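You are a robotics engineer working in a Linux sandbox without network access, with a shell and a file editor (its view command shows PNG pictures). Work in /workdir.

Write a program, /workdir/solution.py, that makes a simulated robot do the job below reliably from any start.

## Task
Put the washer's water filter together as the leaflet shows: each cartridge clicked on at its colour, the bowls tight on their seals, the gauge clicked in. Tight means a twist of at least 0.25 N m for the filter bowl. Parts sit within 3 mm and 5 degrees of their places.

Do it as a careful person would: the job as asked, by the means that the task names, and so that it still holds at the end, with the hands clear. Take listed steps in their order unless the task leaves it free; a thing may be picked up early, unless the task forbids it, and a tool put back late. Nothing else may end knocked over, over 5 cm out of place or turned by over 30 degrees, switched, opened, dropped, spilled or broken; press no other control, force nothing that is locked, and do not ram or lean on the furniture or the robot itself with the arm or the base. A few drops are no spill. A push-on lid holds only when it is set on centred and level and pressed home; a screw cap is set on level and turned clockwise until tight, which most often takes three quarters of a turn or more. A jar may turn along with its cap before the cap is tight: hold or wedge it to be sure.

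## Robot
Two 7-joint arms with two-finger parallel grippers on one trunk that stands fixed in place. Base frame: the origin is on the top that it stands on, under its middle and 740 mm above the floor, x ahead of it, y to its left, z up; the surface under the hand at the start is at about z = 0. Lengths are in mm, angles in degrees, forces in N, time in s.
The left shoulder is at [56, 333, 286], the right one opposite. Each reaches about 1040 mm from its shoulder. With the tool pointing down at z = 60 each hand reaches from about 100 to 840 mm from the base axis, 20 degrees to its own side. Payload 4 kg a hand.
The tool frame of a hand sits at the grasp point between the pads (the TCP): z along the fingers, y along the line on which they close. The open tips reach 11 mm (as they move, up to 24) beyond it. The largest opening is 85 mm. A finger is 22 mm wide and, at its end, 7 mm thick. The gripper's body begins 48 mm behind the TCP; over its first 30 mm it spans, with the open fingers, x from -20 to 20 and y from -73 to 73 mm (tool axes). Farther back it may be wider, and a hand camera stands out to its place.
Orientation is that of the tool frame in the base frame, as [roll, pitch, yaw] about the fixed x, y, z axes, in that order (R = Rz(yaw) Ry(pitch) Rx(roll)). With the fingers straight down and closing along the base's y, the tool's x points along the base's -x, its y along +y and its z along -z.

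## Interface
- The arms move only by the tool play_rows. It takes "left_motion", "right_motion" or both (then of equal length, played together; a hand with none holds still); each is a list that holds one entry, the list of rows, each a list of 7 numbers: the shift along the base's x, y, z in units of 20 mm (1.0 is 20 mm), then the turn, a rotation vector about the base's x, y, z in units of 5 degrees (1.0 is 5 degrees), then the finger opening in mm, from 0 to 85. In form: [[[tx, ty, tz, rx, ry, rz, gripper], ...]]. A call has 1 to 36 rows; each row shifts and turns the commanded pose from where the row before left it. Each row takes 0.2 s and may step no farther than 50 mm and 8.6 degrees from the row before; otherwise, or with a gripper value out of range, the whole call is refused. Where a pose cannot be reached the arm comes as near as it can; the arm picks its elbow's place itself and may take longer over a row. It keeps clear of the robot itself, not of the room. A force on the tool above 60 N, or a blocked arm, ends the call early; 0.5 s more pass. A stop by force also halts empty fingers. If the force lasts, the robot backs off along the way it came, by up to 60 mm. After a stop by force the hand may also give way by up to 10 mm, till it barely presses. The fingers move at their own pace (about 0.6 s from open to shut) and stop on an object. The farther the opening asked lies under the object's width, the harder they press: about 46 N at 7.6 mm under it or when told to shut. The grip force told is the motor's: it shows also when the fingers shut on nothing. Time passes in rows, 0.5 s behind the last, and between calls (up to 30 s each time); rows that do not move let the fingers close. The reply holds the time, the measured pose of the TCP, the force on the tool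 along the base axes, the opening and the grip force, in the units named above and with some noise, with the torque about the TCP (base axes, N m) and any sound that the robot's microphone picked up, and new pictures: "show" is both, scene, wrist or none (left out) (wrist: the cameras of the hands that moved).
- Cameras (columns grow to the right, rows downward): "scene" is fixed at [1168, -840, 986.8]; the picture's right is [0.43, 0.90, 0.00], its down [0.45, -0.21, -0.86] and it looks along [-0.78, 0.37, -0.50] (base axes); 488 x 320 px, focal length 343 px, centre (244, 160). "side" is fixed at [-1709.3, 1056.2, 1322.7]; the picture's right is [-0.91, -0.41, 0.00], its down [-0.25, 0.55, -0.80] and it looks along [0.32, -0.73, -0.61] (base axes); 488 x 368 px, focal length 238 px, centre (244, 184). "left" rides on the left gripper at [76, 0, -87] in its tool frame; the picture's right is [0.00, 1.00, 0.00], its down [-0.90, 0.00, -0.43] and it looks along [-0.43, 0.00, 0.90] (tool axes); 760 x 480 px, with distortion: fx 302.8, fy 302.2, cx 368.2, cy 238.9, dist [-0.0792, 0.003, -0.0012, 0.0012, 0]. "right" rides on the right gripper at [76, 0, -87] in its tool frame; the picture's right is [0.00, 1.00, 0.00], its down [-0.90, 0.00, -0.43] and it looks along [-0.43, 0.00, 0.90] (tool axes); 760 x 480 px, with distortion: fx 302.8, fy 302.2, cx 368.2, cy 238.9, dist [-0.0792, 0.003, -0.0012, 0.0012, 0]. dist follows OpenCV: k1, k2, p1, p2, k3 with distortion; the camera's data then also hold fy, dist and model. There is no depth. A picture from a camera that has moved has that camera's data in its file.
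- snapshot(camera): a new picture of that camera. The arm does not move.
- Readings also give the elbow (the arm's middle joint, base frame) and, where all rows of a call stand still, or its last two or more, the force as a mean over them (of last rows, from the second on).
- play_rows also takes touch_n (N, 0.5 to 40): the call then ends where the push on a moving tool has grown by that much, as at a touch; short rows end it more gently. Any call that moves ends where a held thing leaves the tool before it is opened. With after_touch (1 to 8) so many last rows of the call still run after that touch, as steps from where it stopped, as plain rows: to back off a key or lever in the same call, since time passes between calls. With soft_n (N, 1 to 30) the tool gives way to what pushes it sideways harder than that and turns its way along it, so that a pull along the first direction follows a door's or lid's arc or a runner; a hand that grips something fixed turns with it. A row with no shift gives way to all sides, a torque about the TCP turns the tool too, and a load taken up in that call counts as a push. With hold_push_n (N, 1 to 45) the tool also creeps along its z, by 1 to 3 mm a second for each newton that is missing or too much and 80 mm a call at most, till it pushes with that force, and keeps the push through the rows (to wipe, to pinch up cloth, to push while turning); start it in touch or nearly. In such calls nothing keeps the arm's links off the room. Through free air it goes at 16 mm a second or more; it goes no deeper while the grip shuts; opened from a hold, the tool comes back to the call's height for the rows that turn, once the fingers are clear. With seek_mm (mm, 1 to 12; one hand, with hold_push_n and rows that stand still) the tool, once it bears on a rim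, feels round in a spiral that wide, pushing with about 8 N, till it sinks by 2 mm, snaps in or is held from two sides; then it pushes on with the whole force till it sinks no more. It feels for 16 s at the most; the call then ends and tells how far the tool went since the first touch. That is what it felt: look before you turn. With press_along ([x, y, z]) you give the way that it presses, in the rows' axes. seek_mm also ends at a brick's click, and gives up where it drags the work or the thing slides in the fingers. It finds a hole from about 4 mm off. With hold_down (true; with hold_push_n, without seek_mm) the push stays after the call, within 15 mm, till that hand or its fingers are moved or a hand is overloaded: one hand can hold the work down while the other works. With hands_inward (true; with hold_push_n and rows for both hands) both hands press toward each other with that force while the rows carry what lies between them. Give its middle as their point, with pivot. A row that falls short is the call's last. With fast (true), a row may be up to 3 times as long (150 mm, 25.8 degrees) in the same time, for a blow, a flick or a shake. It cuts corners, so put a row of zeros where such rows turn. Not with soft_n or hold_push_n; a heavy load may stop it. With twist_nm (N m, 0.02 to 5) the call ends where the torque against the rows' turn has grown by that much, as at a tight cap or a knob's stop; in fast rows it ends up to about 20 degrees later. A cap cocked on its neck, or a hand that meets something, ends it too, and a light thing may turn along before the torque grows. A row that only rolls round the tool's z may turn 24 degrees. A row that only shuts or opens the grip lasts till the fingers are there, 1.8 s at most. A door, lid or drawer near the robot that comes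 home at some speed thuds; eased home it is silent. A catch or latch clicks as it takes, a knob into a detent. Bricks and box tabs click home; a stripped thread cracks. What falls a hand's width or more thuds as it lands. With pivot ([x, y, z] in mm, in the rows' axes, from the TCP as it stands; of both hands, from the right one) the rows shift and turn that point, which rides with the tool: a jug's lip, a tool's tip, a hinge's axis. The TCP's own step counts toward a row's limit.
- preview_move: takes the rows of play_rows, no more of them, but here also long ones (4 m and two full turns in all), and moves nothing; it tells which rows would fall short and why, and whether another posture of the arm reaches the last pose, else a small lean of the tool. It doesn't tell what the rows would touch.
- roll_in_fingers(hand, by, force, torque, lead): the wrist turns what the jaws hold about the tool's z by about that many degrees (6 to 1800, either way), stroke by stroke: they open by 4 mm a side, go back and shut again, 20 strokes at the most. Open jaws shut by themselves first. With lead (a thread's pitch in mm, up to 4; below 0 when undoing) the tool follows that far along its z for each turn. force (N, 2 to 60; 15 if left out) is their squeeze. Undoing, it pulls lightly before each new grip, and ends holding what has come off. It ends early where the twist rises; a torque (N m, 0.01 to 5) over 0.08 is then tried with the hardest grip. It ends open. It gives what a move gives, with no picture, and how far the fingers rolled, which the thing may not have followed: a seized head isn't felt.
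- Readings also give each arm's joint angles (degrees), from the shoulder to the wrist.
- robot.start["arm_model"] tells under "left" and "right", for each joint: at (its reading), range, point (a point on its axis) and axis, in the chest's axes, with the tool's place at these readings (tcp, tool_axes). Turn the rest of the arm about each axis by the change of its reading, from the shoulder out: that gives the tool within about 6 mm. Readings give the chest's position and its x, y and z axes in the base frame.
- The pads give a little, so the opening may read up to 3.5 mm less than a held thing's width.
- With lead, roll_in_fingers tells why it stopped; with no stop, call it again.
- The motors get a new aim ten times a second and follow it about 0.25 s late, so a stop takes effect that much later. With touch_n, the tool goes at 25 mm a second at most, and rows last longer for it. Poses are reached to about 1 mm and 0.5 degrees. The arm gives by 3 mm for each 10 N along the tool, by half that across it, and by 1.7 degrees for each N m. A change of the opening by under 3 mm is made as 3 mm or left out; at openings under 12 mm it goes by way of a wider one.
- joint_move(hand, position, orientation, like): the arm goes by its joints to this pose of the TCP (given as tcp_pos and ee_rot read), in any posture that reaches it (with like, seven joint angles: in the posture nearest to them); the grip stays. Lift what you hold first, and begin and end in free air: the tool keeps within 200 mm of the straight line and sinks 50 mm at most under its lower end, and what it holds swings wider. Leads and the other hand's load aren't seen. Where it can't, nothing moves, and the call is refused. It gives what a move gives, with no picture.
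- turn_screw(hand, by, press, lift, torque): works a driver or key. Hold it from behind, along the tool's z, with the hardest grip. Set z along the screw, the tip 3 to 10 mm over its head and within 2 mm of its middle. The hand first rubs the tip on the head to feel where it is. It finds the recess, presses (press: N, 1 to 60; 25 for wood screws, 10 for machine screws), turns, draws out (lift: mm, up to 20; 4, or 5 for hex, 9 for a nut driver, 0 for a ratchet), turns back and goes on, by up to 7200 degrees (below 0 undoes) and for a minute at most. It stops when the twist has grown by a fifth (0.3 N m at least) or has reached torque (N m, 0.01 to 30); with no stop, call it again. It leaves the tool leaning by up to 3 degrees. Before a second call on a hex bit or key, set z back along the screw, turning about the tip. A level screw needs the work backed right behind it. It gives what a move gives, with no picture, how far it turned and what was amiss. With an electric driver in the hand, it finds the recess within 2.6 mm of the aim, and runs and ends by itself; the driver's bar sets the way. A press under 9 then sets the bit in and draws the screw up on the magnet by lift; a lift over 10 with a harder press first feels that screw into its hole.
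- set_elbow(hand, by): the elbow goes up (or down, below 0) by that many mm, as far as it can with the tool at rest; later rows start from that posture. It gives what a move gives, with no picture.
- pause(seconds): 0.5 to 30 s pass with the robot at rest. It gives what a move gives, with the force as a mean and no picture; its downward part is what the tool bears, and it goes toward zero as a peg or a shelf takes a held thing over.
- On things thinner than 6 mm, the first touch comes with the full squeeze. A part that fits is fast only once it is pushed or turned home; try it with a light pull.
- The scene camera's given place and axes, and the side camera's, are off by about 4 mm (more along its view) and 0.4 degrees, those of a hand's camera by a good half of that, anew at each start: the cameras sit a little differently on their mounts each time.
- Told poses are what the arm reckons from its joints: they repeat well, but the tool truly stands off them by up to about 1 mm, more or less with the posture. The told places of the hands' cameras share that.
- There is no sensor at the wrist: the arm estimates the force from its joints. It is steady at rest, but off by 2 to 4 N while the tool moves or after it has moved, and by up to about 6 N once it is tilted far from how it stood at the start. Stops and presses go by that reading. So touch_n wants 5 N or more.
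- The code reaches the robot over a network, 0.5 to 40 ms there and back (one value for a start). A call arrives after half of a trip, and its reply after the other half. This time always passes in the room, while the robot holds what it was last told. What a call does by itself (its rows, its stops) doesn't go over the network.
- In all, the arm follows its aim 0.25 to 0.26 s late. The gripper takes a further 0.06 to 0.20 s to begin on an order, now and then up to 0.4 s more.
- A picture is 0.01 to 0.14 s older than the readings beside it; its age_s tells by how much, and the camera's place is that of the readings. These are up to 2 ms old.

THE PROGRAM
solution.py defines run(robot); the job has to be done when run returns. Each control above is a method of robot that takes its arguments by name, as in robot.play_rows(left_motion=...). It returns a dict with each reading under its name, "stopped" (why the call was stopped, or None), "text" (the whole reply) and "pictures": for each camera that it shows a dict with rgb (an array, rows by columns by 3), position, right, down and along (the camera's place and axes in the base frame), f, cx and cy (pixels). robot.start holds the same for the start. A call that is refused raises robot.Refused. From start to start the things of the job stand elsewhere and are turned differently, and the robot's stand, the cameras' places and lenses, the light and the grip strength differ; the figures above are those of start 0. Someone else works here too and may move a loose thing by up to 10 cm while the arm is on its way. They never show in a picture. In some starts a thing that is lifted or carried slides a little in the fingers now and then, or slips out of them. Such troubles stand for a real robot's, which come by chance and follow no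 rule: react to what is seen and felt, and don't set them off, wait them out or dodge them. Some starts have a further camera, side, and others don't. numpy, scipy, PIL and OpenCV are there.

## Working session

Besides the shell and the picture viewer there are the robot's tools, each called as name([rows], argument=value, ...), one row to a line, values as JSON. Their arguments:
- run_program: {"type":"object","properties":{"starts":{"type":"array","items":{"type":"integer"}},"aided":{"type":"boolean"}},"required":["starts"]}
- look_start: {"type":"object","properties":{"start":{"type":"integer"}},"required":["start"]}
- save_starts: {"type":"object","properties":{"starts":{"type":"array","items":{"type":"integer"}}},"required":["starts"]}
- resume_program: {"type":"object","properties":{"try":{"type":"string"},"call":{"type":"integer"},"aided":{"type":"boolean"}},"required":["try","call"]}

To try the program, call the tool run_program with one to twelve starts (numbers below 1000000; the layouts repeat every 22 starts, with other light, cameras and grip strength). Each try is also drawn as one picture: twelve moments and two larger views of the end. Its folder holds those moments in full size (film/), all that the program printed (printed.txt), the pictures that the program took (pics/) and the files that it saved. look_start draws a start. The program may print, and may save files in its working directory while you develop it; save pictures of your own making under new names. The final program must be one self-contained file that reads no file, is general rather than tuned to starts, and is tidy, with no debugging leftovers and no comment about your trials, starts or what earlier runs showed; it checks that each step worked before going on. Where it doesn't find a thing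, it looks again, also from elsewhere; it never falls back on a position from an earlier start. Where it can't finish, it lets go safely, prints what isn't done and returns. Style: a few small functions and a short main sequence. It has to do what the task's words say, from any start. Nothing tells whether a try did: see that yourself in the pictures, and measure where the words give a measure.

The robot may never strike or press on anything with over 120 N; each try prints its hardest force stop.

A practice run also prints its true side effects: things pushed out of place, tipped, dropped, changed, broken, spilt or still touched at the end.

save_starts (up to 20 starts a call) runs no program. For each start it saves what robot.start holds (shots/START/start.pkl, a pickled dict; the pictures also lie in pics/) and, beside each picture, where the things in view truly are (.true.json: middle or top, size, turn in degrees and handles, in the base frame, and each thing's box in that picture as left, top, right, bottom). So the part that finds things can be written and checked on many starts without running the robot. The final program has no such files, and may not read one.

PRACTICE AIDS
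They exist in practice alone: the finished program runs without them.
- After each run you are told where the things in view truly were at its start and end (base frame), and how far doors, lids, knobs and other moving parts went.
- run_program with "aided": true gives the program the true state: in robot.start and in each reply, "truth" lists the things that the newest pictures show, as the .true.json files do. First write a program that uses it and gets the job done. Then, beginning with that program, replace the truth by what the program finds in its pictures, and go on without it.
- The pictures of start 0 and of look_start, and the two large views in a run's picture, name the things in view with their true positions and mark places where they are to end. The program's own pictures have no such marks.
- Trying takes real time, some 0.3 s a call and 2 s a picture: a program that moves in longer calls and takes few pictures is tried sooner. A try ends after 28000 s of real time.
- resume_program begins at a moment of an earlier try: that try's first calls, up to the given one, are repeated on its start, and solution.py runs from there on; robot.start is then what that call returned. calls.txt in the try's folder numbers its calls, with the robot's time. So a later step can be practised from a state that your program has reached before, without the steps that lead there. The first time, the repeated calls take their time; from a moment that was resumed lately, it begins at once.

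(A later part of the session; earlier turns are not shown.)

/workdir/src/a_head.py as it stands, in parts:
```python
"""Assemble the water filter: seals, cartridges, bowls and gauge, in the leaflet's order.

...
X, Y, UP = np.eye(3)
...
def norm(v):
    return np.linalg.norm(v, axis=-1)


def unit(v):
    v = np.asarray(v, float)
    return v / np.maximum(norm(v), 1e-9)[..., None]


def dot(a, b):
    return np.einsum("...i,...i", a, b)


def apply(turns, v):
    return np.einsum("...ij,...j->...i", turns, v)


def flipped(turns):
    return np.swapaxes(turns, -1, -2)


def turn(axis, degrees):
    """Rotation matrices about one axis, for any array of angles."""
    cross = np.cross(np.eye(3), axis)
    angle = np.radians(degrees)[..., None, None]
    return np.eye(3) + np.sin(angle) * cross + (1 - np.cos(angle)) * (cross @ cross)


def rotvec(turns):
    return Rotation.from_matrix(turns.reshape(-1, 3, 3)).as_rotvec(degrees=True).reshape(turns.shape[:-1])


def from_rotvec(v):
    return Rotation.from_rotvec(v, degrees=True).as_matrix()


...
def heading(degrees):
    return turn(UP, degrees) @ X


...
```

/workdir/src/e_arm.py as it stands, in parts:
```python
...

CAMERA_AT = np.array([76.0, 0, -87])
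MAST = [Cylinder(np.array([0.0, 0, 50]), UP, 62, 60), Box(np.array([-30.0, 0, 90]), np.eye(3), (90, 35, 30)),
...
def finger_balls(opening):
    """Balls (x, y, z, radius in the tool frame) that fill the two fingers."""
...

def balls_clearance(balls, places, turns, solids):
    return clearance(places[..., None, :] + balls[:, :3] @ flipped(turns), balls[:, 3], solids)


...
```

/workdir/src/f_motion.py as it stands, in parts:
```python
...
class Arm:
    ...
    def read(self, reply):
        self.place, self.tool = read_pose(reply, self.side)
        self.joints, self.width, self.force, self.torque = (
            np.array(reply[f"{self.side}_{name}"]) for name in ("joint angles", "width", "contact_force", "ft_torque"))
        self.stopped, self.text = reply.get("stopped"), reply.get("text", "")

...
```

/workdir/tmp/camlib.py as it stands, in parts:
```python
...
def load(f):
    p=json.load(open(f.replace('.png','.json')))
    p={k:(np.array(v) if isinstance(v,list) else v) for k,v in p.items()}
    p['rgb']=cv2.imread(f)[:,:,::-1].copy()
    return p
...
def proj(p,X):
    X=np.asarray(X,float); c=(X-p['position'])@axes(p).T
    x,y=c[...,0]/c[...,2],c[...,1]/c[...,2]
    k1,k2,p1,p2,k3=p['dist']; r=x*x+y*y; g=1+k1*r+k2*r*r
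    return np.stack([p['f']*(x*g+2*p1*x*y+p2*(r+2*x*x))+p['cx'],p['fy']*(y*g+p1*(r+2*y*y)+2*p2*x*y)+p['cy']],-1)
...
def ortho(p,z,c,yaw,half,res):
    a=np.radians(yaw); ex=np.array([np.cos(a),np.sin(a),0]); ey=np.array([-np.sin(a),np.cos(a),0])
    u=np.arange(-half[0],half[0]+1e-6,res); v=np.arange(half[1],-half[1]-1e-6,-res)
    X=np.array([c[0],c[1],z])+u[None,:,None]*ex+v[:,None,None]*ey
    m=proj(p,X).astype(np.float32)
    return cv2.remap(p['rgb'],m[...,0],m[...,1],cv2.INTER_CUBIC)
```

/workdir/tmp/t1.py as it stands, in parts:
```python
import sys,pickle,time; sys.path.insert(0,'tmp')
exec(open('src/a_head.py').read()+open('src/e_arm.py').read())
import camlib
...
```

View /workdir/tmp/a.png

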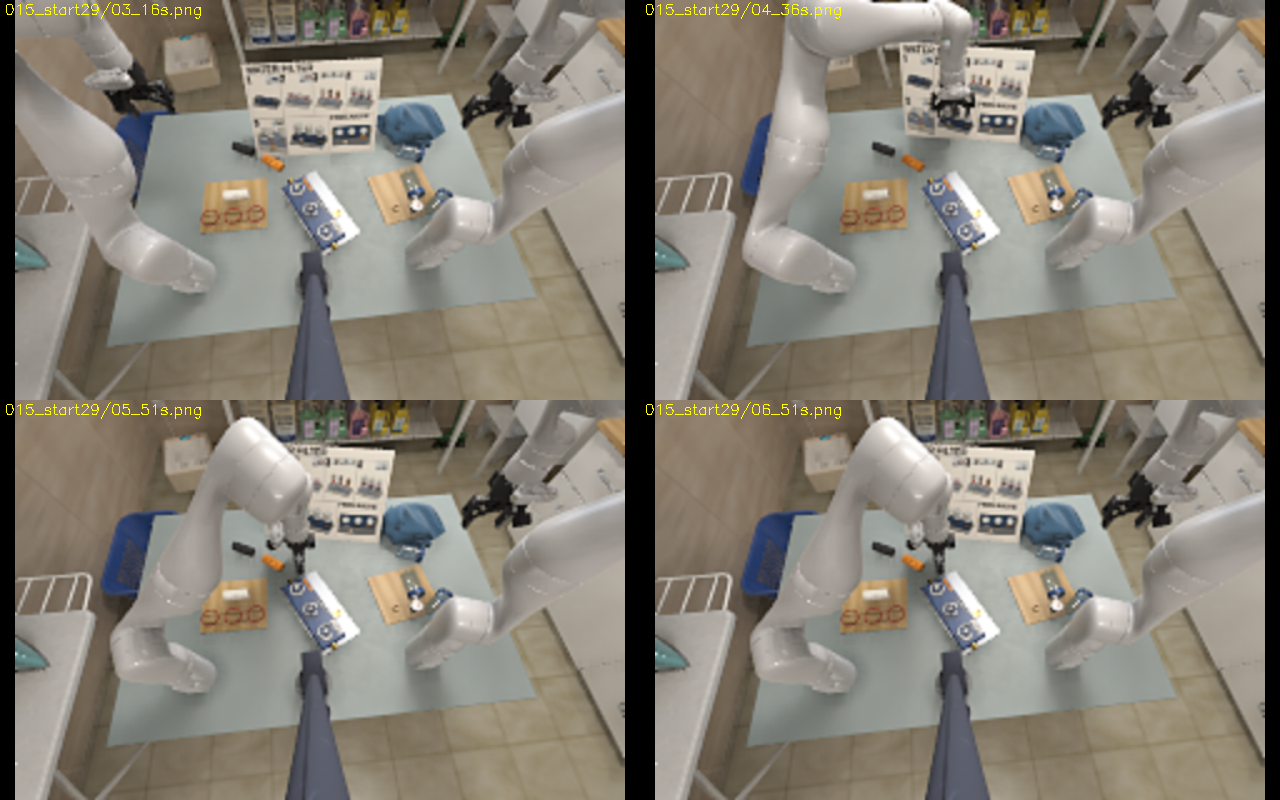

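```bash
cd /workdir
cat > tmp/t4.py <<'E'
import pickle,glob,numpy as np,cv2
fs=sorted(glob.glob('runs/*/survey.pkl')); print(fs)
o=pickle.load(open(fs[0],'rb')); print(o[1].keys()); print({k:v for k,v in o[1]['pictures']['left'].items() if k!='rgb'}); print(o[1]['truth'][0])
ims=[]
for f in fs:
    o=pickle.load(open(f,'rb'))
    for i,c in ((5,'left'),(11,'right')):
        im=o[i]['pictures'][c]['rgb'][::-1,::-1,::-1][140:470,110:650].copy(); cv2.putText(im,f[5:-11],(4,14),0,.5,(0,255,255),1); ims.append(cv2.resize(im,None,fx=.74,fy=.74,interpolation=cv2.INTER_AREA))
ims+=[0*ims[0]]*(-len(ims)%4)
cv2.imwrite('tmp/a.png',np.vstack([np.hstack(ims[i:i+4]) for i in range(0,len(ims),4)]))
E
python3 tmp/t4.py
```

```text
['runs/011_start3/survey.pkl', 'runs/012_start1/survey.pkl', 'runs/012_start2/survey.pkl', 'runs/012_start5/survey.pkl', 'runs/012_start9/survey.pkl', 'runs/013_start10/survey.pkl', 'runs/013_start22/survey.pkl', 'runs/013_start26/survey.pkl', 'runs/013_start30/survey.pkl', 'runs/013_start6/survey.pkl']
dict_keys(['stopped', 'text', 'taken', 'truth', 'pictures'])
{'position': array([224.3, 399. , 337.3]), 'right': array([-2.9e-03,  1.0e+00, -1.0e-04]), 'down': array([0.9035, 0.0026, 0.4286]), 'along': array([ 0.4286,  0.0012, -0.9035]), 'f': 302.8, 'cx': 368.2, 'cy': 238.9, 'fy': 302.2, 'dist': array([-0.0792,  0.003 , -0.0012,  0.0012,  0.    ]), 'model': 'radial', 'age_s': 0.052}
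{'name': 'filter head', 'centre': [269.0, -25.0, 30.0], 'size': [276.0, 140.0, 60.0], 'yaw': -13.0, 'tilt': 0, 'foot_top_z': [0.0, 60.0]}
```

View /workdir/tmp/a.png

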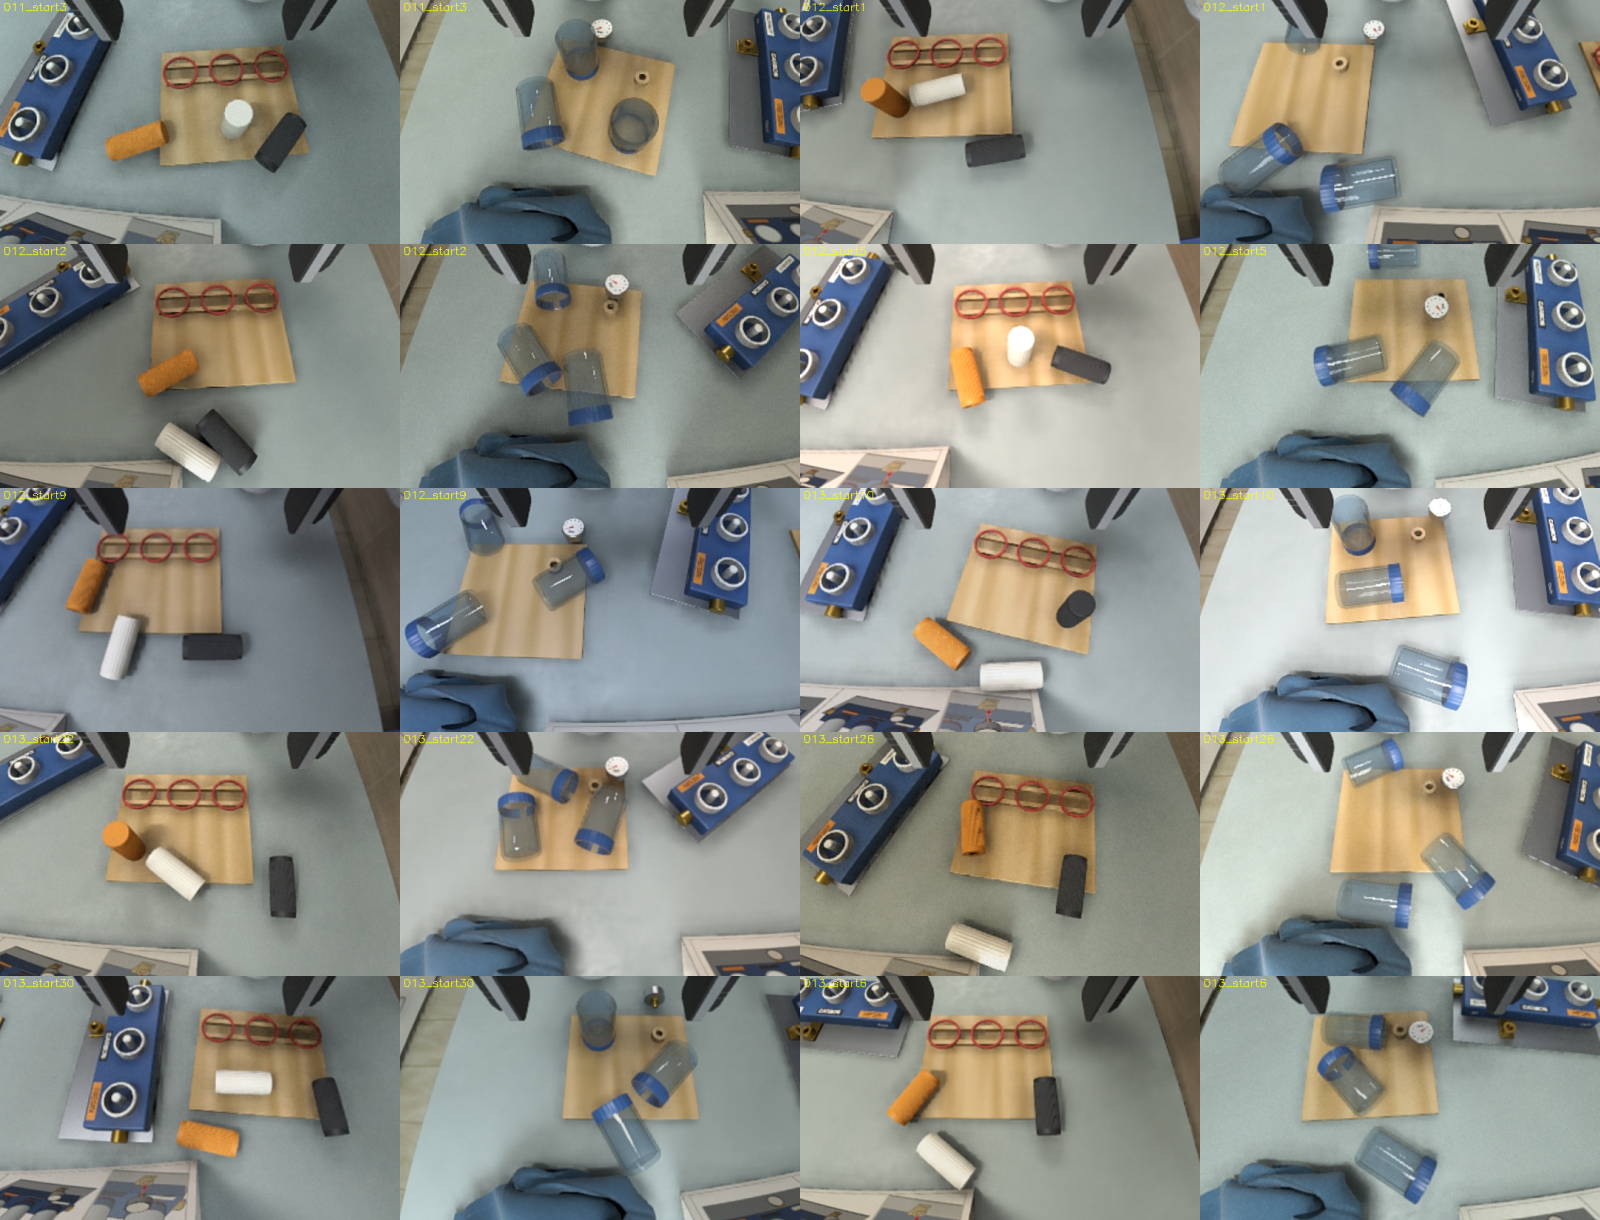

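```bash
cd /workdir && cat > tmp/t4.py <<'E'
import pickle,glob,numpy as np,cv2,sys
sys.path.insert(0,'tmp'); from camlib import *
exec(open('src/a_head.py').read())
np.set_printoptions(precision=2,suppress=True,linewidth=200)
D={}
for f in sorted(glob.glob('runs/*/survey.pkl')):
    o=pickle.load(open(f,'rb')); T={}
    for r in o:
        for t in r['truth']: T[(t['name'],)+tuple(np.round(np.array(t['centre'])/20))]=t
    for cam,rs in (('left',o[1:7]),('right',o[7:])):
        def col(p,X):
            u=proj(p,X).round().astype(int); ok=(u[:,0]>2)&(u[:,0]<757)&(u[:,1]>2)&(u[:,1]<275); return cv2.blur(p['rgb'],(2,2))[u[ok,1],u[ok,0]].astype(float)
        g=np.stack(np.meshgrid(np.arange(100,450,5.),np.arange(-550,450,5.),[0.]),-1).reshape(-1,3)
        per=[col(r['pictures'][cam],g) for r in rs]; tab=np.median(np.vstack(per),0)
        print(f[5:-11],cam,tab,[int(np.median(c[:,1])) for c in per])
        for r in rs:
            p=r['pictures'][cam]; add=lambda n,c: D.setdefault(n,[]).append((np.log((c+4)/(tab+4)),f+cam))
            for t in T.values():
                c=np.array(t['centre']); n=t['name']
                if 'cartridge' in n:
                    a=UP if t['tilt']<45 else heading(t['yaw']); add(n,col(p,c+np.linspace(-22,22,7)[:,None]*a))
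                if n=='seal ring': add(n,col(p,c+25.5*heading(np.arange(0,360,20))))
                if n=='filter head':
                    R=turn(UP,t['yaw']); add('block',col(p,c*[1,1,0]+np.array([[x,29.5+y,36] for x in(-42,42) for y in (-15,0,15)])@R.T))
                    add('plate',col(p,c*[1,1,0]+np.array([[x,-58,2] for x in(20,50,80)])@R.T))
                    add('brass',col(p,c*[1,1,0]+np.array([[x,29.5,18] for x in(-131,131)])@R.T))
                if 'board' in n: add('wood',col(p,c*[1,1,0]+np.array([[x,y,8] for x in(-80,0,80) for y in (-70,0,70)])@turn(UP,t['yaw']).T))
                if 'shorts' in n: add('shorts',col(p,c+np.array([[x,y,20] for x in(-40,0,40) for y in (-40,0,40)])))
                if 'gauge' in n and t['tilt']<45: add('dial',col(p,c+[0,0,16]+9*heading(np.arange(0,360,60))))
                if 'bowl'in n and 'board' not in n and t['tilt']>45:
                    for s in (-1,1): add(f'bowl{s}',col(p,c+s*38*heading(t['yaw'])+np.array([[0,0,26.]])))
            add('table',per[[id(x) for x in rs].index(id(r))][::40])
import PIL.Image
im=np.full((900,1500,3),255,np.uint8); cols=[(0,0,0),(255,0,0),(0,160,0),(0,0,255),(255,0,255),(0,200,200),(200,200,0),(120,120,120),(255,128,0),(128,0,255),(0,90,90),(150,80,0),(255,150,150)]
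for k,(n,v) in enumerate(sorted(D.items(),key=lambda e:e[0]!='table')):
    a=np.vstack([x for x,_ in v]); F=np.c_[a[:,0]-a[:,1],a[:,2]-a[:,1],a[:,1]]
    print(f'{n:20s}',len(a),'R/G',np.percentile(F[:,0],[10,25,50,75,90]),'B/G',np.percentile(F[:,1],[10,25,50,75,90]),'G',np.percentile(F[:,2],[10,25,50,75,90]))
E
python3 tmp/t4.py
```

```text
011_start3 left [124. 131. 122.] [133, 133, 141, 120, 137, 118]
011_start3 right [138. 141. 126.] [154, 147, 147, 132, 133, 140]
012_start1 left [144. 146. 136.] [141, 138, 152, 147, 152, 150]
012_start1 right [147. 149. 134.] [156, 155, 154, 143, 147, 147]
012_start2 left [125. 124. 110.] [136, 136, 119, 120, 123, 119]
012_start2 right [126. 125. 111.] [134, 125, 128, 126, 119, 120]
012_start5 left [191. 182. 164.] [197, 167, 189, 179, 189, 171]
012_start5 right [165. 170. 154.] [176, 170, 180, 167, 166, 157]
012_start9 left [126. 130. 130.] [132, 131, 128, 130, 130, 132]
012_start9 right [132. 138. 136.] [145, 142, 132, 136, 140, 147]
013_start10 left [174. 175. 166.] [179, 170, 173, 176, 178, 175]
013_start10 right [199. 196. 184.] [209, 183, 204, 177, 199, 211]
013_start22 left [156. 153. 139.] [165, 178, 145, 146, 154, 146]
013_start22 right [162. 157. 147.] [179, 155, 159, 141, 158, 160]
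013_start26 left [140. 137. 114.] [126, 135, 148, 140, 134, 139]
013_start26 right [162. 160. 139.] [175, 151, 154, 158, 162, 178]
013_start30 left [150. 148. 137.] [151, 159, 148, 143, 142, 142]
013_start30 right [146. 152. 144.] [162, 149, 159, 144, 142, 155]
013_start6 left [156. 152. 133.] [149, 151, 145, 160, 156, 148]
013_start6 right [169. 175. 160.] [178, 170, 181, 187, 162, 192]
table                24505 R/G [-0.08 -0.06 -0.04  0.06  0.18] B/G [-0.26 -0.05  0.05  0.07  0.13] G [-0.57 -0.21  0.    0.12  0.2 ]
block                509 R/G [-0.37 -0.34 -0.3  -0.24 -0.13] B/G [0.34 0.41 0.45 0.48 0.5 ] G [-0.68 -0.59 -0.52 -0.42 -0.23]
plate                307 R/G [-0.04 -0.02 -0.01  0.    0.01] B/G [0.06 0.09 0.1  0.12 0.14] G [-0.54 -0.39 -0.08  0.12  0.38]
brass                130 R/G [-0.03  0.11  0.2   0.24  0.26] B/G [-0.82 -0.74 -0.64 -0.32  0.18] G [-0.88 -0.68 -0.51 -0.25  0.04]
seal ring            4477 R/G [0.26 0.43 0.66 0.77 0.84] B/G [-0.26 -0.21 -0.15 -0.09 -0.04] G [-1.03 -0.87 -0.71 -0.49 -0.24]
sediment cartridge   464 R/G [-0.01  0.01  0.03  0.05  0.08] B/G [-0.05 -0.02  0.01  0.03  0.05] G [-0.39 -0.01  0.29  0.39  0.47]
carbon cartridge     440 R/G [-0.04 -0.02  0.    0.02  0.06] B/G [0.   0.05 0.08 0.1  0.12] G [-1.2  -1.04 -0.93 -0.77 -0.23]
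bowl-1               137 R/G [-0.27 -0.07 -0.04  0.14  0.18] B/G [-0.24 -0.17  0.05  0.1   0.43] G [-0.48 -0.3  -0.05  0.09  0.18]
bowl1                130 R/G [-0.19 -0.1  -0.03  0.06  0.16] B/G [-0.2  -0.09  0.05  0.1   0.25] G [-0.54 -0.33 -0.11  0.07  0.18]
resin cartridge      623 R/G [0.19 0.37 0.43 0.47 0.51] B/G [-0.85 -0.78 -0.72 -0.64 -0.22] G [-0.76 -0.47 -0.2  -0.09 -0.02]
dial                 318 R/G [-0.02 -0.01  0.    0.03  0.05] B/G [0.04 0.06 0.08 0.1  0.12] G [0.17 0.33 0.4  0.48 0.56]
wood                 1466 R/G [0.01 0.14 0.17 0.19 0.41] B/G [-0.31 -0.27 -0.22 -0.15 -0.01] G [-0.67 -0.28 -0.02  0.11  0.19]
shorts               798 R/G [-0.26 -0.08 -0.04 -0.03  0.  ] B/G [0.03 0.05 0.07 0.16 0.38] G [-0.69 -0.42 -0.07  0.08  0.17]
```

```bash
cd /workdir && cat > tmp/t5.py <<'E'
import pickle,glob,numpy as np,cv2,sys
sys.path.insert(0,'tmp'); from camlib import *
ims=[]
for f,c in (('013_start30',(169,-217,19)),('011_start3',(196,-313,17)),('013_start10',(182,-247,25))):
    o=pickle.load(open(f'runs/{f}/survey.pkl','rb'))
    for i in (3,4,7,8,9,10,11,12):
        p=list(o[i]['pictures'].values())[0]; u=proj(p,c).astype(int); im=cv2.copyMakeBorder(p['rgb'],200,200,200,200,0)[max(0,u[1]+167):u[1]+233,max(0,u[0]+167):u[0]+233]
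        ims.append(cv2.resize(im[::-1,::-1,::-1],(198,198),interpolation=cv2.INTER_CUBIC) if im.size else np.zeros((198,198,3),np.uint8))
top=np.vstack([np.hstack(ims[i:i+8]) for i in (0,8,16)])
p=load('runs/003_start3/pics/003_right.png'); q=load('runs/003_start3/pics/008_right.png')
r=[ortho(v,z,(276.13+2,3.46-30),-12.79,(158,95),.4)[:,:,::-1] for v,z in ((p,36),(q,3))]
cv2.imwrite('tmp/a.png',np.vstack([top[:,:1582],np.hstack(r)]))
E
python3 tmp/t5.py
```

```text
(no output)
```

View /workdir/tmp/a.png

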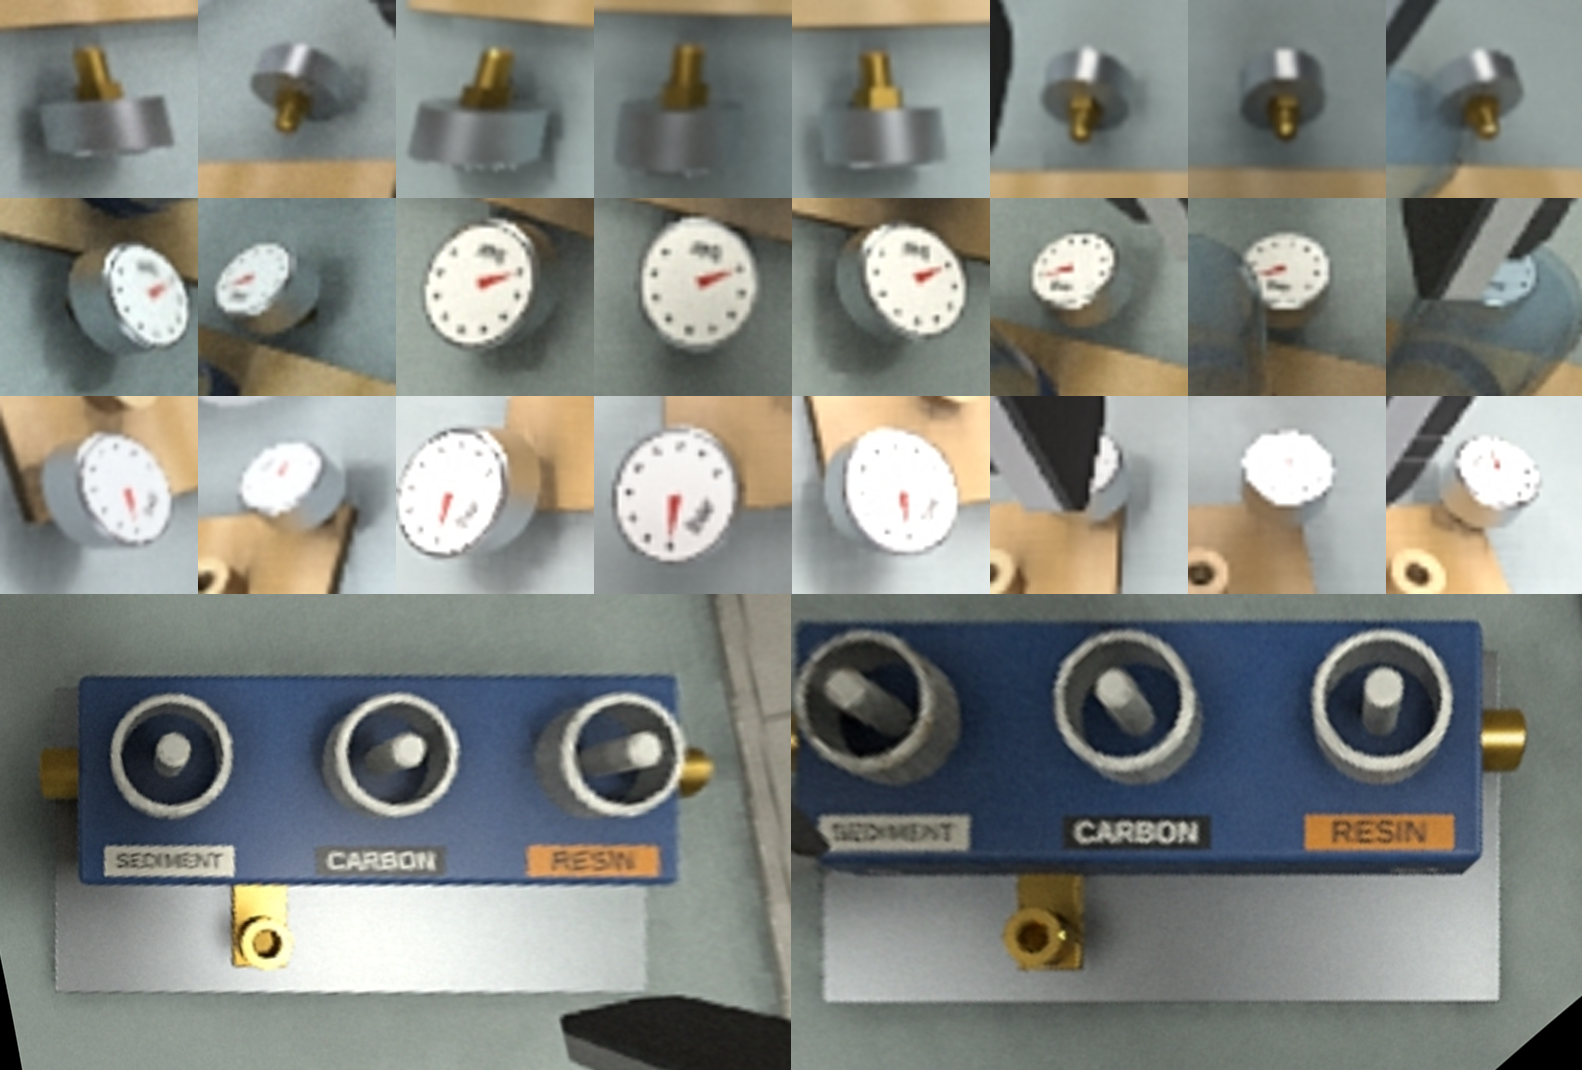

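```bash
cd /workdir && cat > src/b_shapes.py <<'E'


# ---------------------------------------------------------------- the things, each in its own frame
# A part's z axis points up when it is fitted. The head's origin lies on the table under its middle neck.

CARTRIDGES = ("sediment", "carbon", "resin")
SIZES = {"ring": (27.5, 2), "bowl": (27, 45), "gauge": (19, 16.5), **dict.fromkeys(CARTRIDGES, (16, 39))}
NECKS = np.array([[-85.0, 0, 0], [0, 0, 0], [85, 0, 0]])
PORT = np.array([-42.5, -75, 0])
LABEL = np.array([0, -40, 36.0])
BLOCK_TOP, NECK_TOP, SPIGOT_TOP, PORT_TOP = 36, 52, 60, 24
PAGE = turn(Y, -60)

# Weights on log RGB that make a material brighter than what is around it; ANY takes every contrast.
RED, YELLOW, BLUE, LIGHT, ANY = np.array([[1, -1.6, 0.6], [0.3, 0.7, -1], [-1, 0, 1], [0.6, 0.3, 0.1], [0, 0, 0]])


@dataclass
class Thing:
    kind: str
    centre: np.ndarray
    axes: np.ndarray
    match: float = 0

    @property
    def axis(self):
        return self.axes[:, 2]

    def at(self, points):
        return self.centre + points @ self.axes.T

    def moved(self, shift, swing):
        return replace(self, centre=self.centre + shift, axes=from_rotvec(swing) @ self.axes)

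    def reversed(self):
        return replace(self, axes=self.axes * [1, -1, -1])


def spokes(count):
    return heading(np.arange(count) * 360 / count)


def lattice(xs, ys, zs):
    return np.array(list(product(xs, ys, zs)), float)


def edge(points, outward, along, tone, keep=slice(None)):
    """Rows of point, outward direction, tangent and tone that describe a visible edge."""
    return np.hstack(np.broadcast_arrays(points, outward, along, tone))[keep]


def circle(centre, radius, tone, count=24, keep=slice(None)):
    out = spokes(count)
    return edge(centre + radius * out, out, np.cross(UP, out), tone, keep)


def rectangle(centre, half_x, half_y, tone, spacing=12):
    sides = []
    for out, along, reach, span in ((X, Y, half_x, half_y), (Y, X, half_y, half_x)):
        steps = np.linspace(-0.85, 0.85, max(int(2 * span / spacing), 2))[:, None] * span * along
        sides += [edge(centre + sign * reach * out + steps, sign * out, along, tone) for sign in (1, -1)]
    return np.vstack(sides)


def silhouette(eye, radius, low, high, tone, ends=(-1, 1)):
    """The outline of a cylinder about the z axis as it is seen from the eye."""
    edges, out, away = [np.empty((0, 12))], spokes(28), np.hypot(*eye[:2])
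    if away > radius:
        heights = np.linspace(low + 2, high - 2, int((high - low) / 6) + 2)[:, None] * UP
        for side in heading(np.degrees(np.arctan2(eye[1], eye[0]) + np.arccos(radius / away) * np.array([1, -1]))):
            edges.append(edge(radius * side + heights, side, UP, tone))
    for end in ends:
        height = high if end > 0 else low
        rim = (out @ eye > radius) != (end * (eye[2] - height) > 0)
        edges.append(edge(radius * out + height * UP, out + end * UP, np.cross(UP, out), tone, rim))
    return np.vstack(edges)


def head_outline(eye):
    edges = [circle(PORT + PORT_TOP * UP, 5.8, -LIGHT, 12), rectangle(np.array([0, -29.5, 3]), 135, 70, ANY, 20)]
    edges[1] = edges[1][edges[1][:, 1] < -75]
    block = rectangle(np.array([0, -8.0, BLOCK_TOP]), 120, 41, BLUE, 16)
    edges.append(block[(dot(eye - block[:, :3], block[:, 3:6]) < 0) & (block[:, 1] < -20)])
    for neck in NECKS:
        far = spokes(20) @ unit((eye - neck) * [1, 1, 0]) < -0.1
        edges += [rectangle(neck + LABEL, 26, 6, -BLUE, 8), circle(neck + 51 * UP, 22.7, LIGHT, 20, far),
                  circle(neck + 51 * UP, 19, -LIGHT, 20)]
    return np.vstack(edges)


def outline(kind, eye):
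    """The edges by which a thing is measured, as seen from the eye."""
    if kind == "head":
        return head_outline(eye)
    if kind == "leaflet":
        page = rectangle(np.array([150.0, 0, 0]), 150, 210, ANY, 12)
        return (page[page[:, 0] < 150].reshape(-1, 4, 3) @ PAGE.T * [[1], [1], [1], [0]]).reshape(-1, 12)
    if kind == "ring":
        out = spokes(32)
        across = unit(np.cross(np.cross(UP, out), eye - 25.5 * out))
        return np.vstack([edge(25.5 * out + 2 * side, side, np.cross(UP, out), RED) for side in (across, -across)])
    if kind == "bowl":
        return np.vstack([silhouette(eye, 27, -45, -31, BLUE), silhouette(eye, 26, -29, 45, -LIGHT, (1,))])
    if kind == "gauge":
        dial = circle(16.5 * UP, 17.5, LIGHT, keep=slice(24 * (eye[2] > 0.2 * norm(eye))))
        stem = silhouette(eye, 4.8, -16.5, -3, YELLOW, (-1,))
        return np.vstack([silhouette(eye, 19, 3, 16.5, ANY), dial, stem[:len(stem) * (eye[2] < 0.4 * norm(eye))]])
    return silhouette(eye, 16, -39, 39, {"sediment": ANY, "carbon": -LIGHT, "resin": YELLOW}[kind])
E
cat > src/c_views.py <<'E'


# ---------------------------------------------------------------- measuring in pictures

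class View:
    """A picture of a hand camera. mount is that camera's error (shift and turn), shared by its pictures."""

    def __init__(self, picture, mount, hand):
        self.lens, self.mount = picture, mount
        u, _, v = np.linalg.svd([picture["right"], picture["down"], picture["along"]])
        self.told_axes = (u @ v).T
        self.tones = np.log(cv2.GaussianBlur(np.float32(picture["rgb"]), (0, 0), 0.7) + 4)
        self.clear = np.zeros(self.tones.shape[:2], np.float32)
        self.clear[3:-3, 3:-3] = 1
        shell = unit(lattice(*[(-2, -1, 1, 2)] * 3))
        for ball in hand:
            points = ball[:3] + ball[3] * shell
            if (unit(points - self.eye) @ self.axes[:, 2] > 0.35).all():
                cv2.fillConvexPoly(self.clear, cv2.convexHull(np.int32(self.project(points))), 0)

    @property
    def eye(self):
        return self.lens["position"] + self.told_axes @ self.mount[:3]

    @property
    def axes(self):
        return self.told_axes @ from_rotvec(self.mount[3:])

    def project(self, points):
        lens, local = self.lens, (points - self.eye.astype(points.dtype)) @ self.axes.astype(points.dtype)
        x, y = (np.clip(local[..., i] / np.maximum(local[..., 2], 1), -1.9, 1.9) for i in (0, 1))
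        k1, k2, p1, p2, k3 = map(float, lens.get("dist", np.zeros(5)))
        r = x * x + y * y
        gain = 1 + r * (k1 + r * (k2 + r * k3))
        u = lens["f"] * (x * gain + 2 * p1 * x * y + p2 * (r + 2 * x * x)) + lens["cx"]
        v = lens.get("fy", lens["f"]) * (y * gain + p1 * (r + 2 * y * y) + 2 * p2 * x * y) + lens["cy"]
        return np.stack([np.where(local[..., 2] > 1, u, -99), v], -1)

    def look_up(self, image, points):
        return sample(image, self.project(points))


def sample(image, pixels, method=cv2.INTER_LINEAR):
    grid = np.float32(pixels).reshape(len(pixels), -1, 2)
    return cv2.remap(image, grid, None, method).reshape(pixels.shape[:-1] + image.shape[2:])


def trace(thing, view, reach):
    """Follow a thing's outline in a picture, up to reach mm to either side.

    Gives the points in view, how each moves across its edge (pixels per mm), how far off its edge
    was found (pixels) and how distinct that is (0 to 1).
    """
    edges = outline(thing.kind, (view.eye - thing.centre) @ thing.axes)
    points, outward, along = thing.at(edges[:, :3]), edges[:, 3:6] @ thing.axes.T, edges[:, 6:9] @ thing.axes.T
    pixels = view.project(points)
    rates = (view.project(points[:, None] + 0.1 * np.eye(3)) - pixels[:, None]) / 0.1
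    normal = unit(apply(flipped(rates), along)[:, ::-1] * [1, -1])
    normal *= np.sign(dot(apply(rates, normal), outward))[:, None]
    steps = np.linspace(-1, 1, 33)
    offsets = steps * np.maximum(reach * view.lens["f"] / norm(points - view.eye), 2.5)[:, None]
    inner, outer = (sample(view.tones, pixels[:, None] + (offsets + side)[..., None] * normal[:, None], cv2.INTER_CUBIC)
                    for side in (-0.8, 0.8))
    tones = edges[:, None, 9:]
    contrast = np.where(tones.any(-1), dot(inner - outer, tones), 0.6 * norm(inner - outer))
    contrast *= sample(view.clear, pixels[:, None] + offsets[..., None] * normal[:, None])
    best = (np.sqrt(np.maximum(contrast, 0)) * np.exp(-steps ** 2 / 2)).argmax(1)
    rows, seen = np.arange(len(best)), sample(view.clear, pixels) > 0.99
    distinct = np.clip(contrast[rows, best] / 0.06 - 0.3, 0, 1)
    return points[seen], apply(rates, normal)[seen], offsets[rows, best][seen], distinct[seen]


def leverage(points, rates, pivot):
    return np.c_[rates, np.radians(np.cross(points - pivot, rates))]


def robust_step(rates, misses, weights, scale, spread, so_far):
    """Least squares that discounts outliers and keeps so_far plus the step within its spread."""
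    stiffness, step = 1 / np.square(spread), np.zeros(len(so_far))
    for _ in range(6):
        trust = rates.T * weights / (1 + ((misses - rates @ step) / scale) ** 2)
        step = np.linalg.solve(trust @ rates + np.diag(stiffness), trust @ misses - stiffness * so_far)
    return step


FREE, FLAT = (10, 10, 10, 10, 10, 10), (10, 10, 1e-3, 1e-3, 1e-3, 10)


def fit(thing, views, spread=FREE, basis=np.eye(3), reaches=(6, 5, 4, 3, 2, 2, 1.5)):
    """Move a thing till its outline lies on the edges in the pictures; its match tells how much of it does."""
    moved, basis = np.zeros(6), np.kron(np.eye(2), basis)
    for reach in reaches:
        points, rates, misses, distinct = map(np.concatenate, zip(*(trace(thing, view, reach) for view in views)))
        scale = np.maximum(0.3 * reach * norm(rates), 0.6)
        step = robust_step(leverage(points, rates, thing.centre) @ basis, misses, distinct, scale, spread, moved)
        thing, moved = thing.moved(*(basis @ step).reshape(2, 3)), moved + step
    hits = distinct * (np.abs(misses) < np.maximum(norm(rates), 1))
    return replace(thing, match=hits.sum() / max(len(hits), 24))


def calibrate(head, views, mounts):
    """Find the head's pose together with the errors of the cameras' mounts, which are corrected in place."""
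    spread = np.r_[FLAT, np.tile([3, 3, 3, 0.4, 0.4, 0.4], len(mounts))]
    for reach in (7, 6, 5, 4, 3, 2, 2, 1.5, 1.5):
        rows = []
        for view in views:
            points, rates, misses, distinct = trace(head, view, reach)
            own = -leverage(points, rates, view.eye) @ np.kron(np.eye(2), view.axes)
            rows.append(np.c_[leverage(points, rates, head.centre),
                              np.hstack([own * (mount is view.mount) for mount in mounts]), misses, distinct])
        rows = np.vstack(rows)
        step = robust_step(rows[:, :-2], *rows[:, -2:].T, 0.35 * reach, spread, np.r_[np.zeros(6), np.ravel(mounts)])
        head = head.moved(step[:3], step[3:6])
        for mount, change in zip(mounts, step[6:].reshape(-1, 6)):
            mount += change
    return fit(head, views, FLAT, reaches=(1.5,))
E
cat > tmp/data.py <<'E'
import pickle,glob,numpy as np,cv2,sys,time
np.set_printoptions(precision=1,suppress=True,linewidth=200)
def source(G,*names):
    for n in sorted(glob.glob('src/*.py')):
        if not names or n[4] in names: exec(compile(open(n).read(),n,'exec'),G)
def survey(f,G):
    o=pickle.load(open(f,'rb')); T=[]
    for r in o:
        for t in r['truth']:
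            if not any(t['name']==u['name'] and np.linalg.norm(np.subtract(t['centre'],u['centre']))<15 for u in T): T.append(t)
    M={'left':np.zeros(6),'right':np.zeros(6)}; V=[]
    for r in o[1:]:
        (c,p),=r['pictures'].items()
        A=np.array([p['right'],p['down'],p['along']]).T@np.array([[0,1,0],[-.9035,0,-.4286],[-.4286,0,.9035]]); tcp=p['position']-A@G['CAMERA_AT']
        b=G['mask_balls'](85); V.append(G['View'](p,M[c],np.c_[tcp+b[:,:3]@A.T,b[:,3]]))
    return V,list(M.values()),T
def draw(G,view,things,k=2,box=None):
    im=view.lens['rgb'][:,:,::-1].copy(); im[view.clear<.5]=im[view.clear<.5]//2+np.uint8([0,0,60])
    im=cv2.resize(im,None,fx=k,fy=k,interpolation=cv2.INTER_CUBIC); us=[]
    for t in things:
        e=G['outline'](t.kind,(view.eye-t.centre)@t.axes); u=(view.project(t.at(e[:,:3]))+.5)*k; us.append(u)
        for a in u: cv2.circle(im,tuple(int(x) for x in a),1,(0,255,0),-1)
    if box:
        c=((us[0].min(0)+us[0].max(0))/2).astype(int); c=np.clip(c,0,[760*k,480*k]); im=cv2.copyMakeBorder(im,box,box,box,box,0)[c[1]+box//2:c[1]+box//2+box,c[0]+box//2:c[0]+box//2+box]
    return im[::-1,::-1].copy()
def sheet(ims,cols,out='tmp/a.png'):
    ims=ims+[0*ims[0]]*(-len(ims)%cols); cv2.imwrite(out,np.vstack([np.hstack(ims[i:i+cols]) for i in range(0,len(ims),cols)]))
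FS=sorted(glob.glob('runs/*/survey.pkl'))
E
python3 - <<'E'
s=open('/workdir/src/e_arm.py').read()
s=s.replace('''def balls_clearance''','''def mask_balls(opening):
    """Balls that cover what the hand hides of its own camera's picture."""
    linkage = [(x, side * y, z, radius) for x in (-8, 8) for side in (-1, 1) for y, z, radius in
               ((25 + opening * 0.45, -45, 11), (42 + opening / 5, -58, 12), (54, -72, 14), (10 + opening / 3, -52, 12))]
    palm = [(x, y, -80, 16) for x in (0, 17) for y in (-30, -15, 0, 15, 30)]
    return np.vstack([finger_balls(opening) + [0, 0, 0, 1.5], linkage, palm])


def balls_clearance''')
open('/workdir/src/e_arm.py','w').write(s)
E
cat > tmp/t6.py <<'E'
import sys; sys.path.insert(0,'tmp')
from data import *
G=globals(); source(G,*'abce')
ims=[]
for f in FS:
    V,M,T=survey(f,G); t=[t for t in T if 'head' in t['name']][0]; R=turn(UP,t['yaw'])
    h0=Thing('head',np.array(t['centre'])*[1,1,0]+R@[0,29.5,0],R); t0=time.time()
    h=calibrate(h0,V,M); print(f[5:-11],h.centre-h0.centre,rotvec(h.axes@R.T),round(h.match,2),np.round(M,2).tolist(),round(time.time()-t0,1))
    if f in (FS[0],FS[3]): ims+=[draw(G,V[2],[h],3,760),draw(G,V[9],[h],3,760)]
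sheet(ims,2); sheet([draw(G,V[8],[h],1),draw(G,V[4],[h],1)],2,'tmp/b.png')
E
python3 tmp/t6.py
```

```text
011_start3 [0.  0.1 0. ] [-0.  -0.   0.3] 0.89 [[-2.53, 0.38, 7.28, -0.21, 0.12, 0.15], [0.14, -1.0, -3.66, 0.18, 0.21, -0.02]] 0.3
012_start1 [0.2 0.8 0. ] [-0. -0. -0.] 0.89 [[-0.6, -1.57, -1.25, 0.02, -0.2, 0.03], [-0.08, -0.4, 4.22, -0.14, -0.27, -0.29]] 0.3
012_start2 [ 0.3 -0.1  0. ] [-0.   0.  -0.4] 0.89 [[0.83, 0.47, 6.51, 0.02, 0.0, 0.26], [-0.0, 0.03, 0.56, -0.13, -0.1, -0.09]] 0.3
012_start5 [ 0.2  0.4 -0. ] [-0.  -0.  -0.5] 0.87 [[0.6, -0.43, -2.65, -0.18, 0.16, 0.0], [1.11, 0.94, -0.6, -0.19, -0.09, -0.04]] 0.3
012_start9 [0.9 1.5 0. ] [-0.  -0.  -0.4] 0.87 [[-0.18, 4.35, 3.08, -0.28, 0.13, 0.06], [1.09, -0.14, 3.68, -0.09, -0.05, -0.18]] 0.3
013_start10 [-0.7  0.8 -0. ] [-0.  -0.   0.3] 0.88 [[1.55, 0.43, -3.61, -0.12, -0.01, 0.01], [1.84, 1.66, -1.23, 0.36, -0.35, -0.23]] 0.3
013_start22 [ 0.1  0.6 -0. ] [ 0.  -0.   0.2] 0.88 [[0.42, -0.44, 4.11, 0.04, 0.01, -0.25], [-0.36, 0.56, -3.88, -0.22, -0.07, 0.01]] 0.3
013_start26 [ 0.1  0.1 -0. ] [-0.   0.  -0.2] 0.9 [[0.88, -1.93, -1.16, 0.04, 0.09, 0.06], [0.82, 0.08, -4.2, -0.04, -0.09, 0.27]] 0.3
013_start30 [-0.1  0.2 -0. ] [-0.   0.  -0.4] 0.89 [[-0.74, -0.82, 1.67, -0.22, 0.12, -0.08], [-0.34, 1.93, 0.29, -0.27, -0.13, -0.07]] 0.3
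013_start6 [-0.7  0.1 -0. ] [ 0.  -0.   0.1] 0.93 [[0.36, 3.61, -3.3, 0.24, -0.06, -0.18], [-0.3, -0.63, 0.87, 0.03, -0.07, -0.02]] 0.3
```

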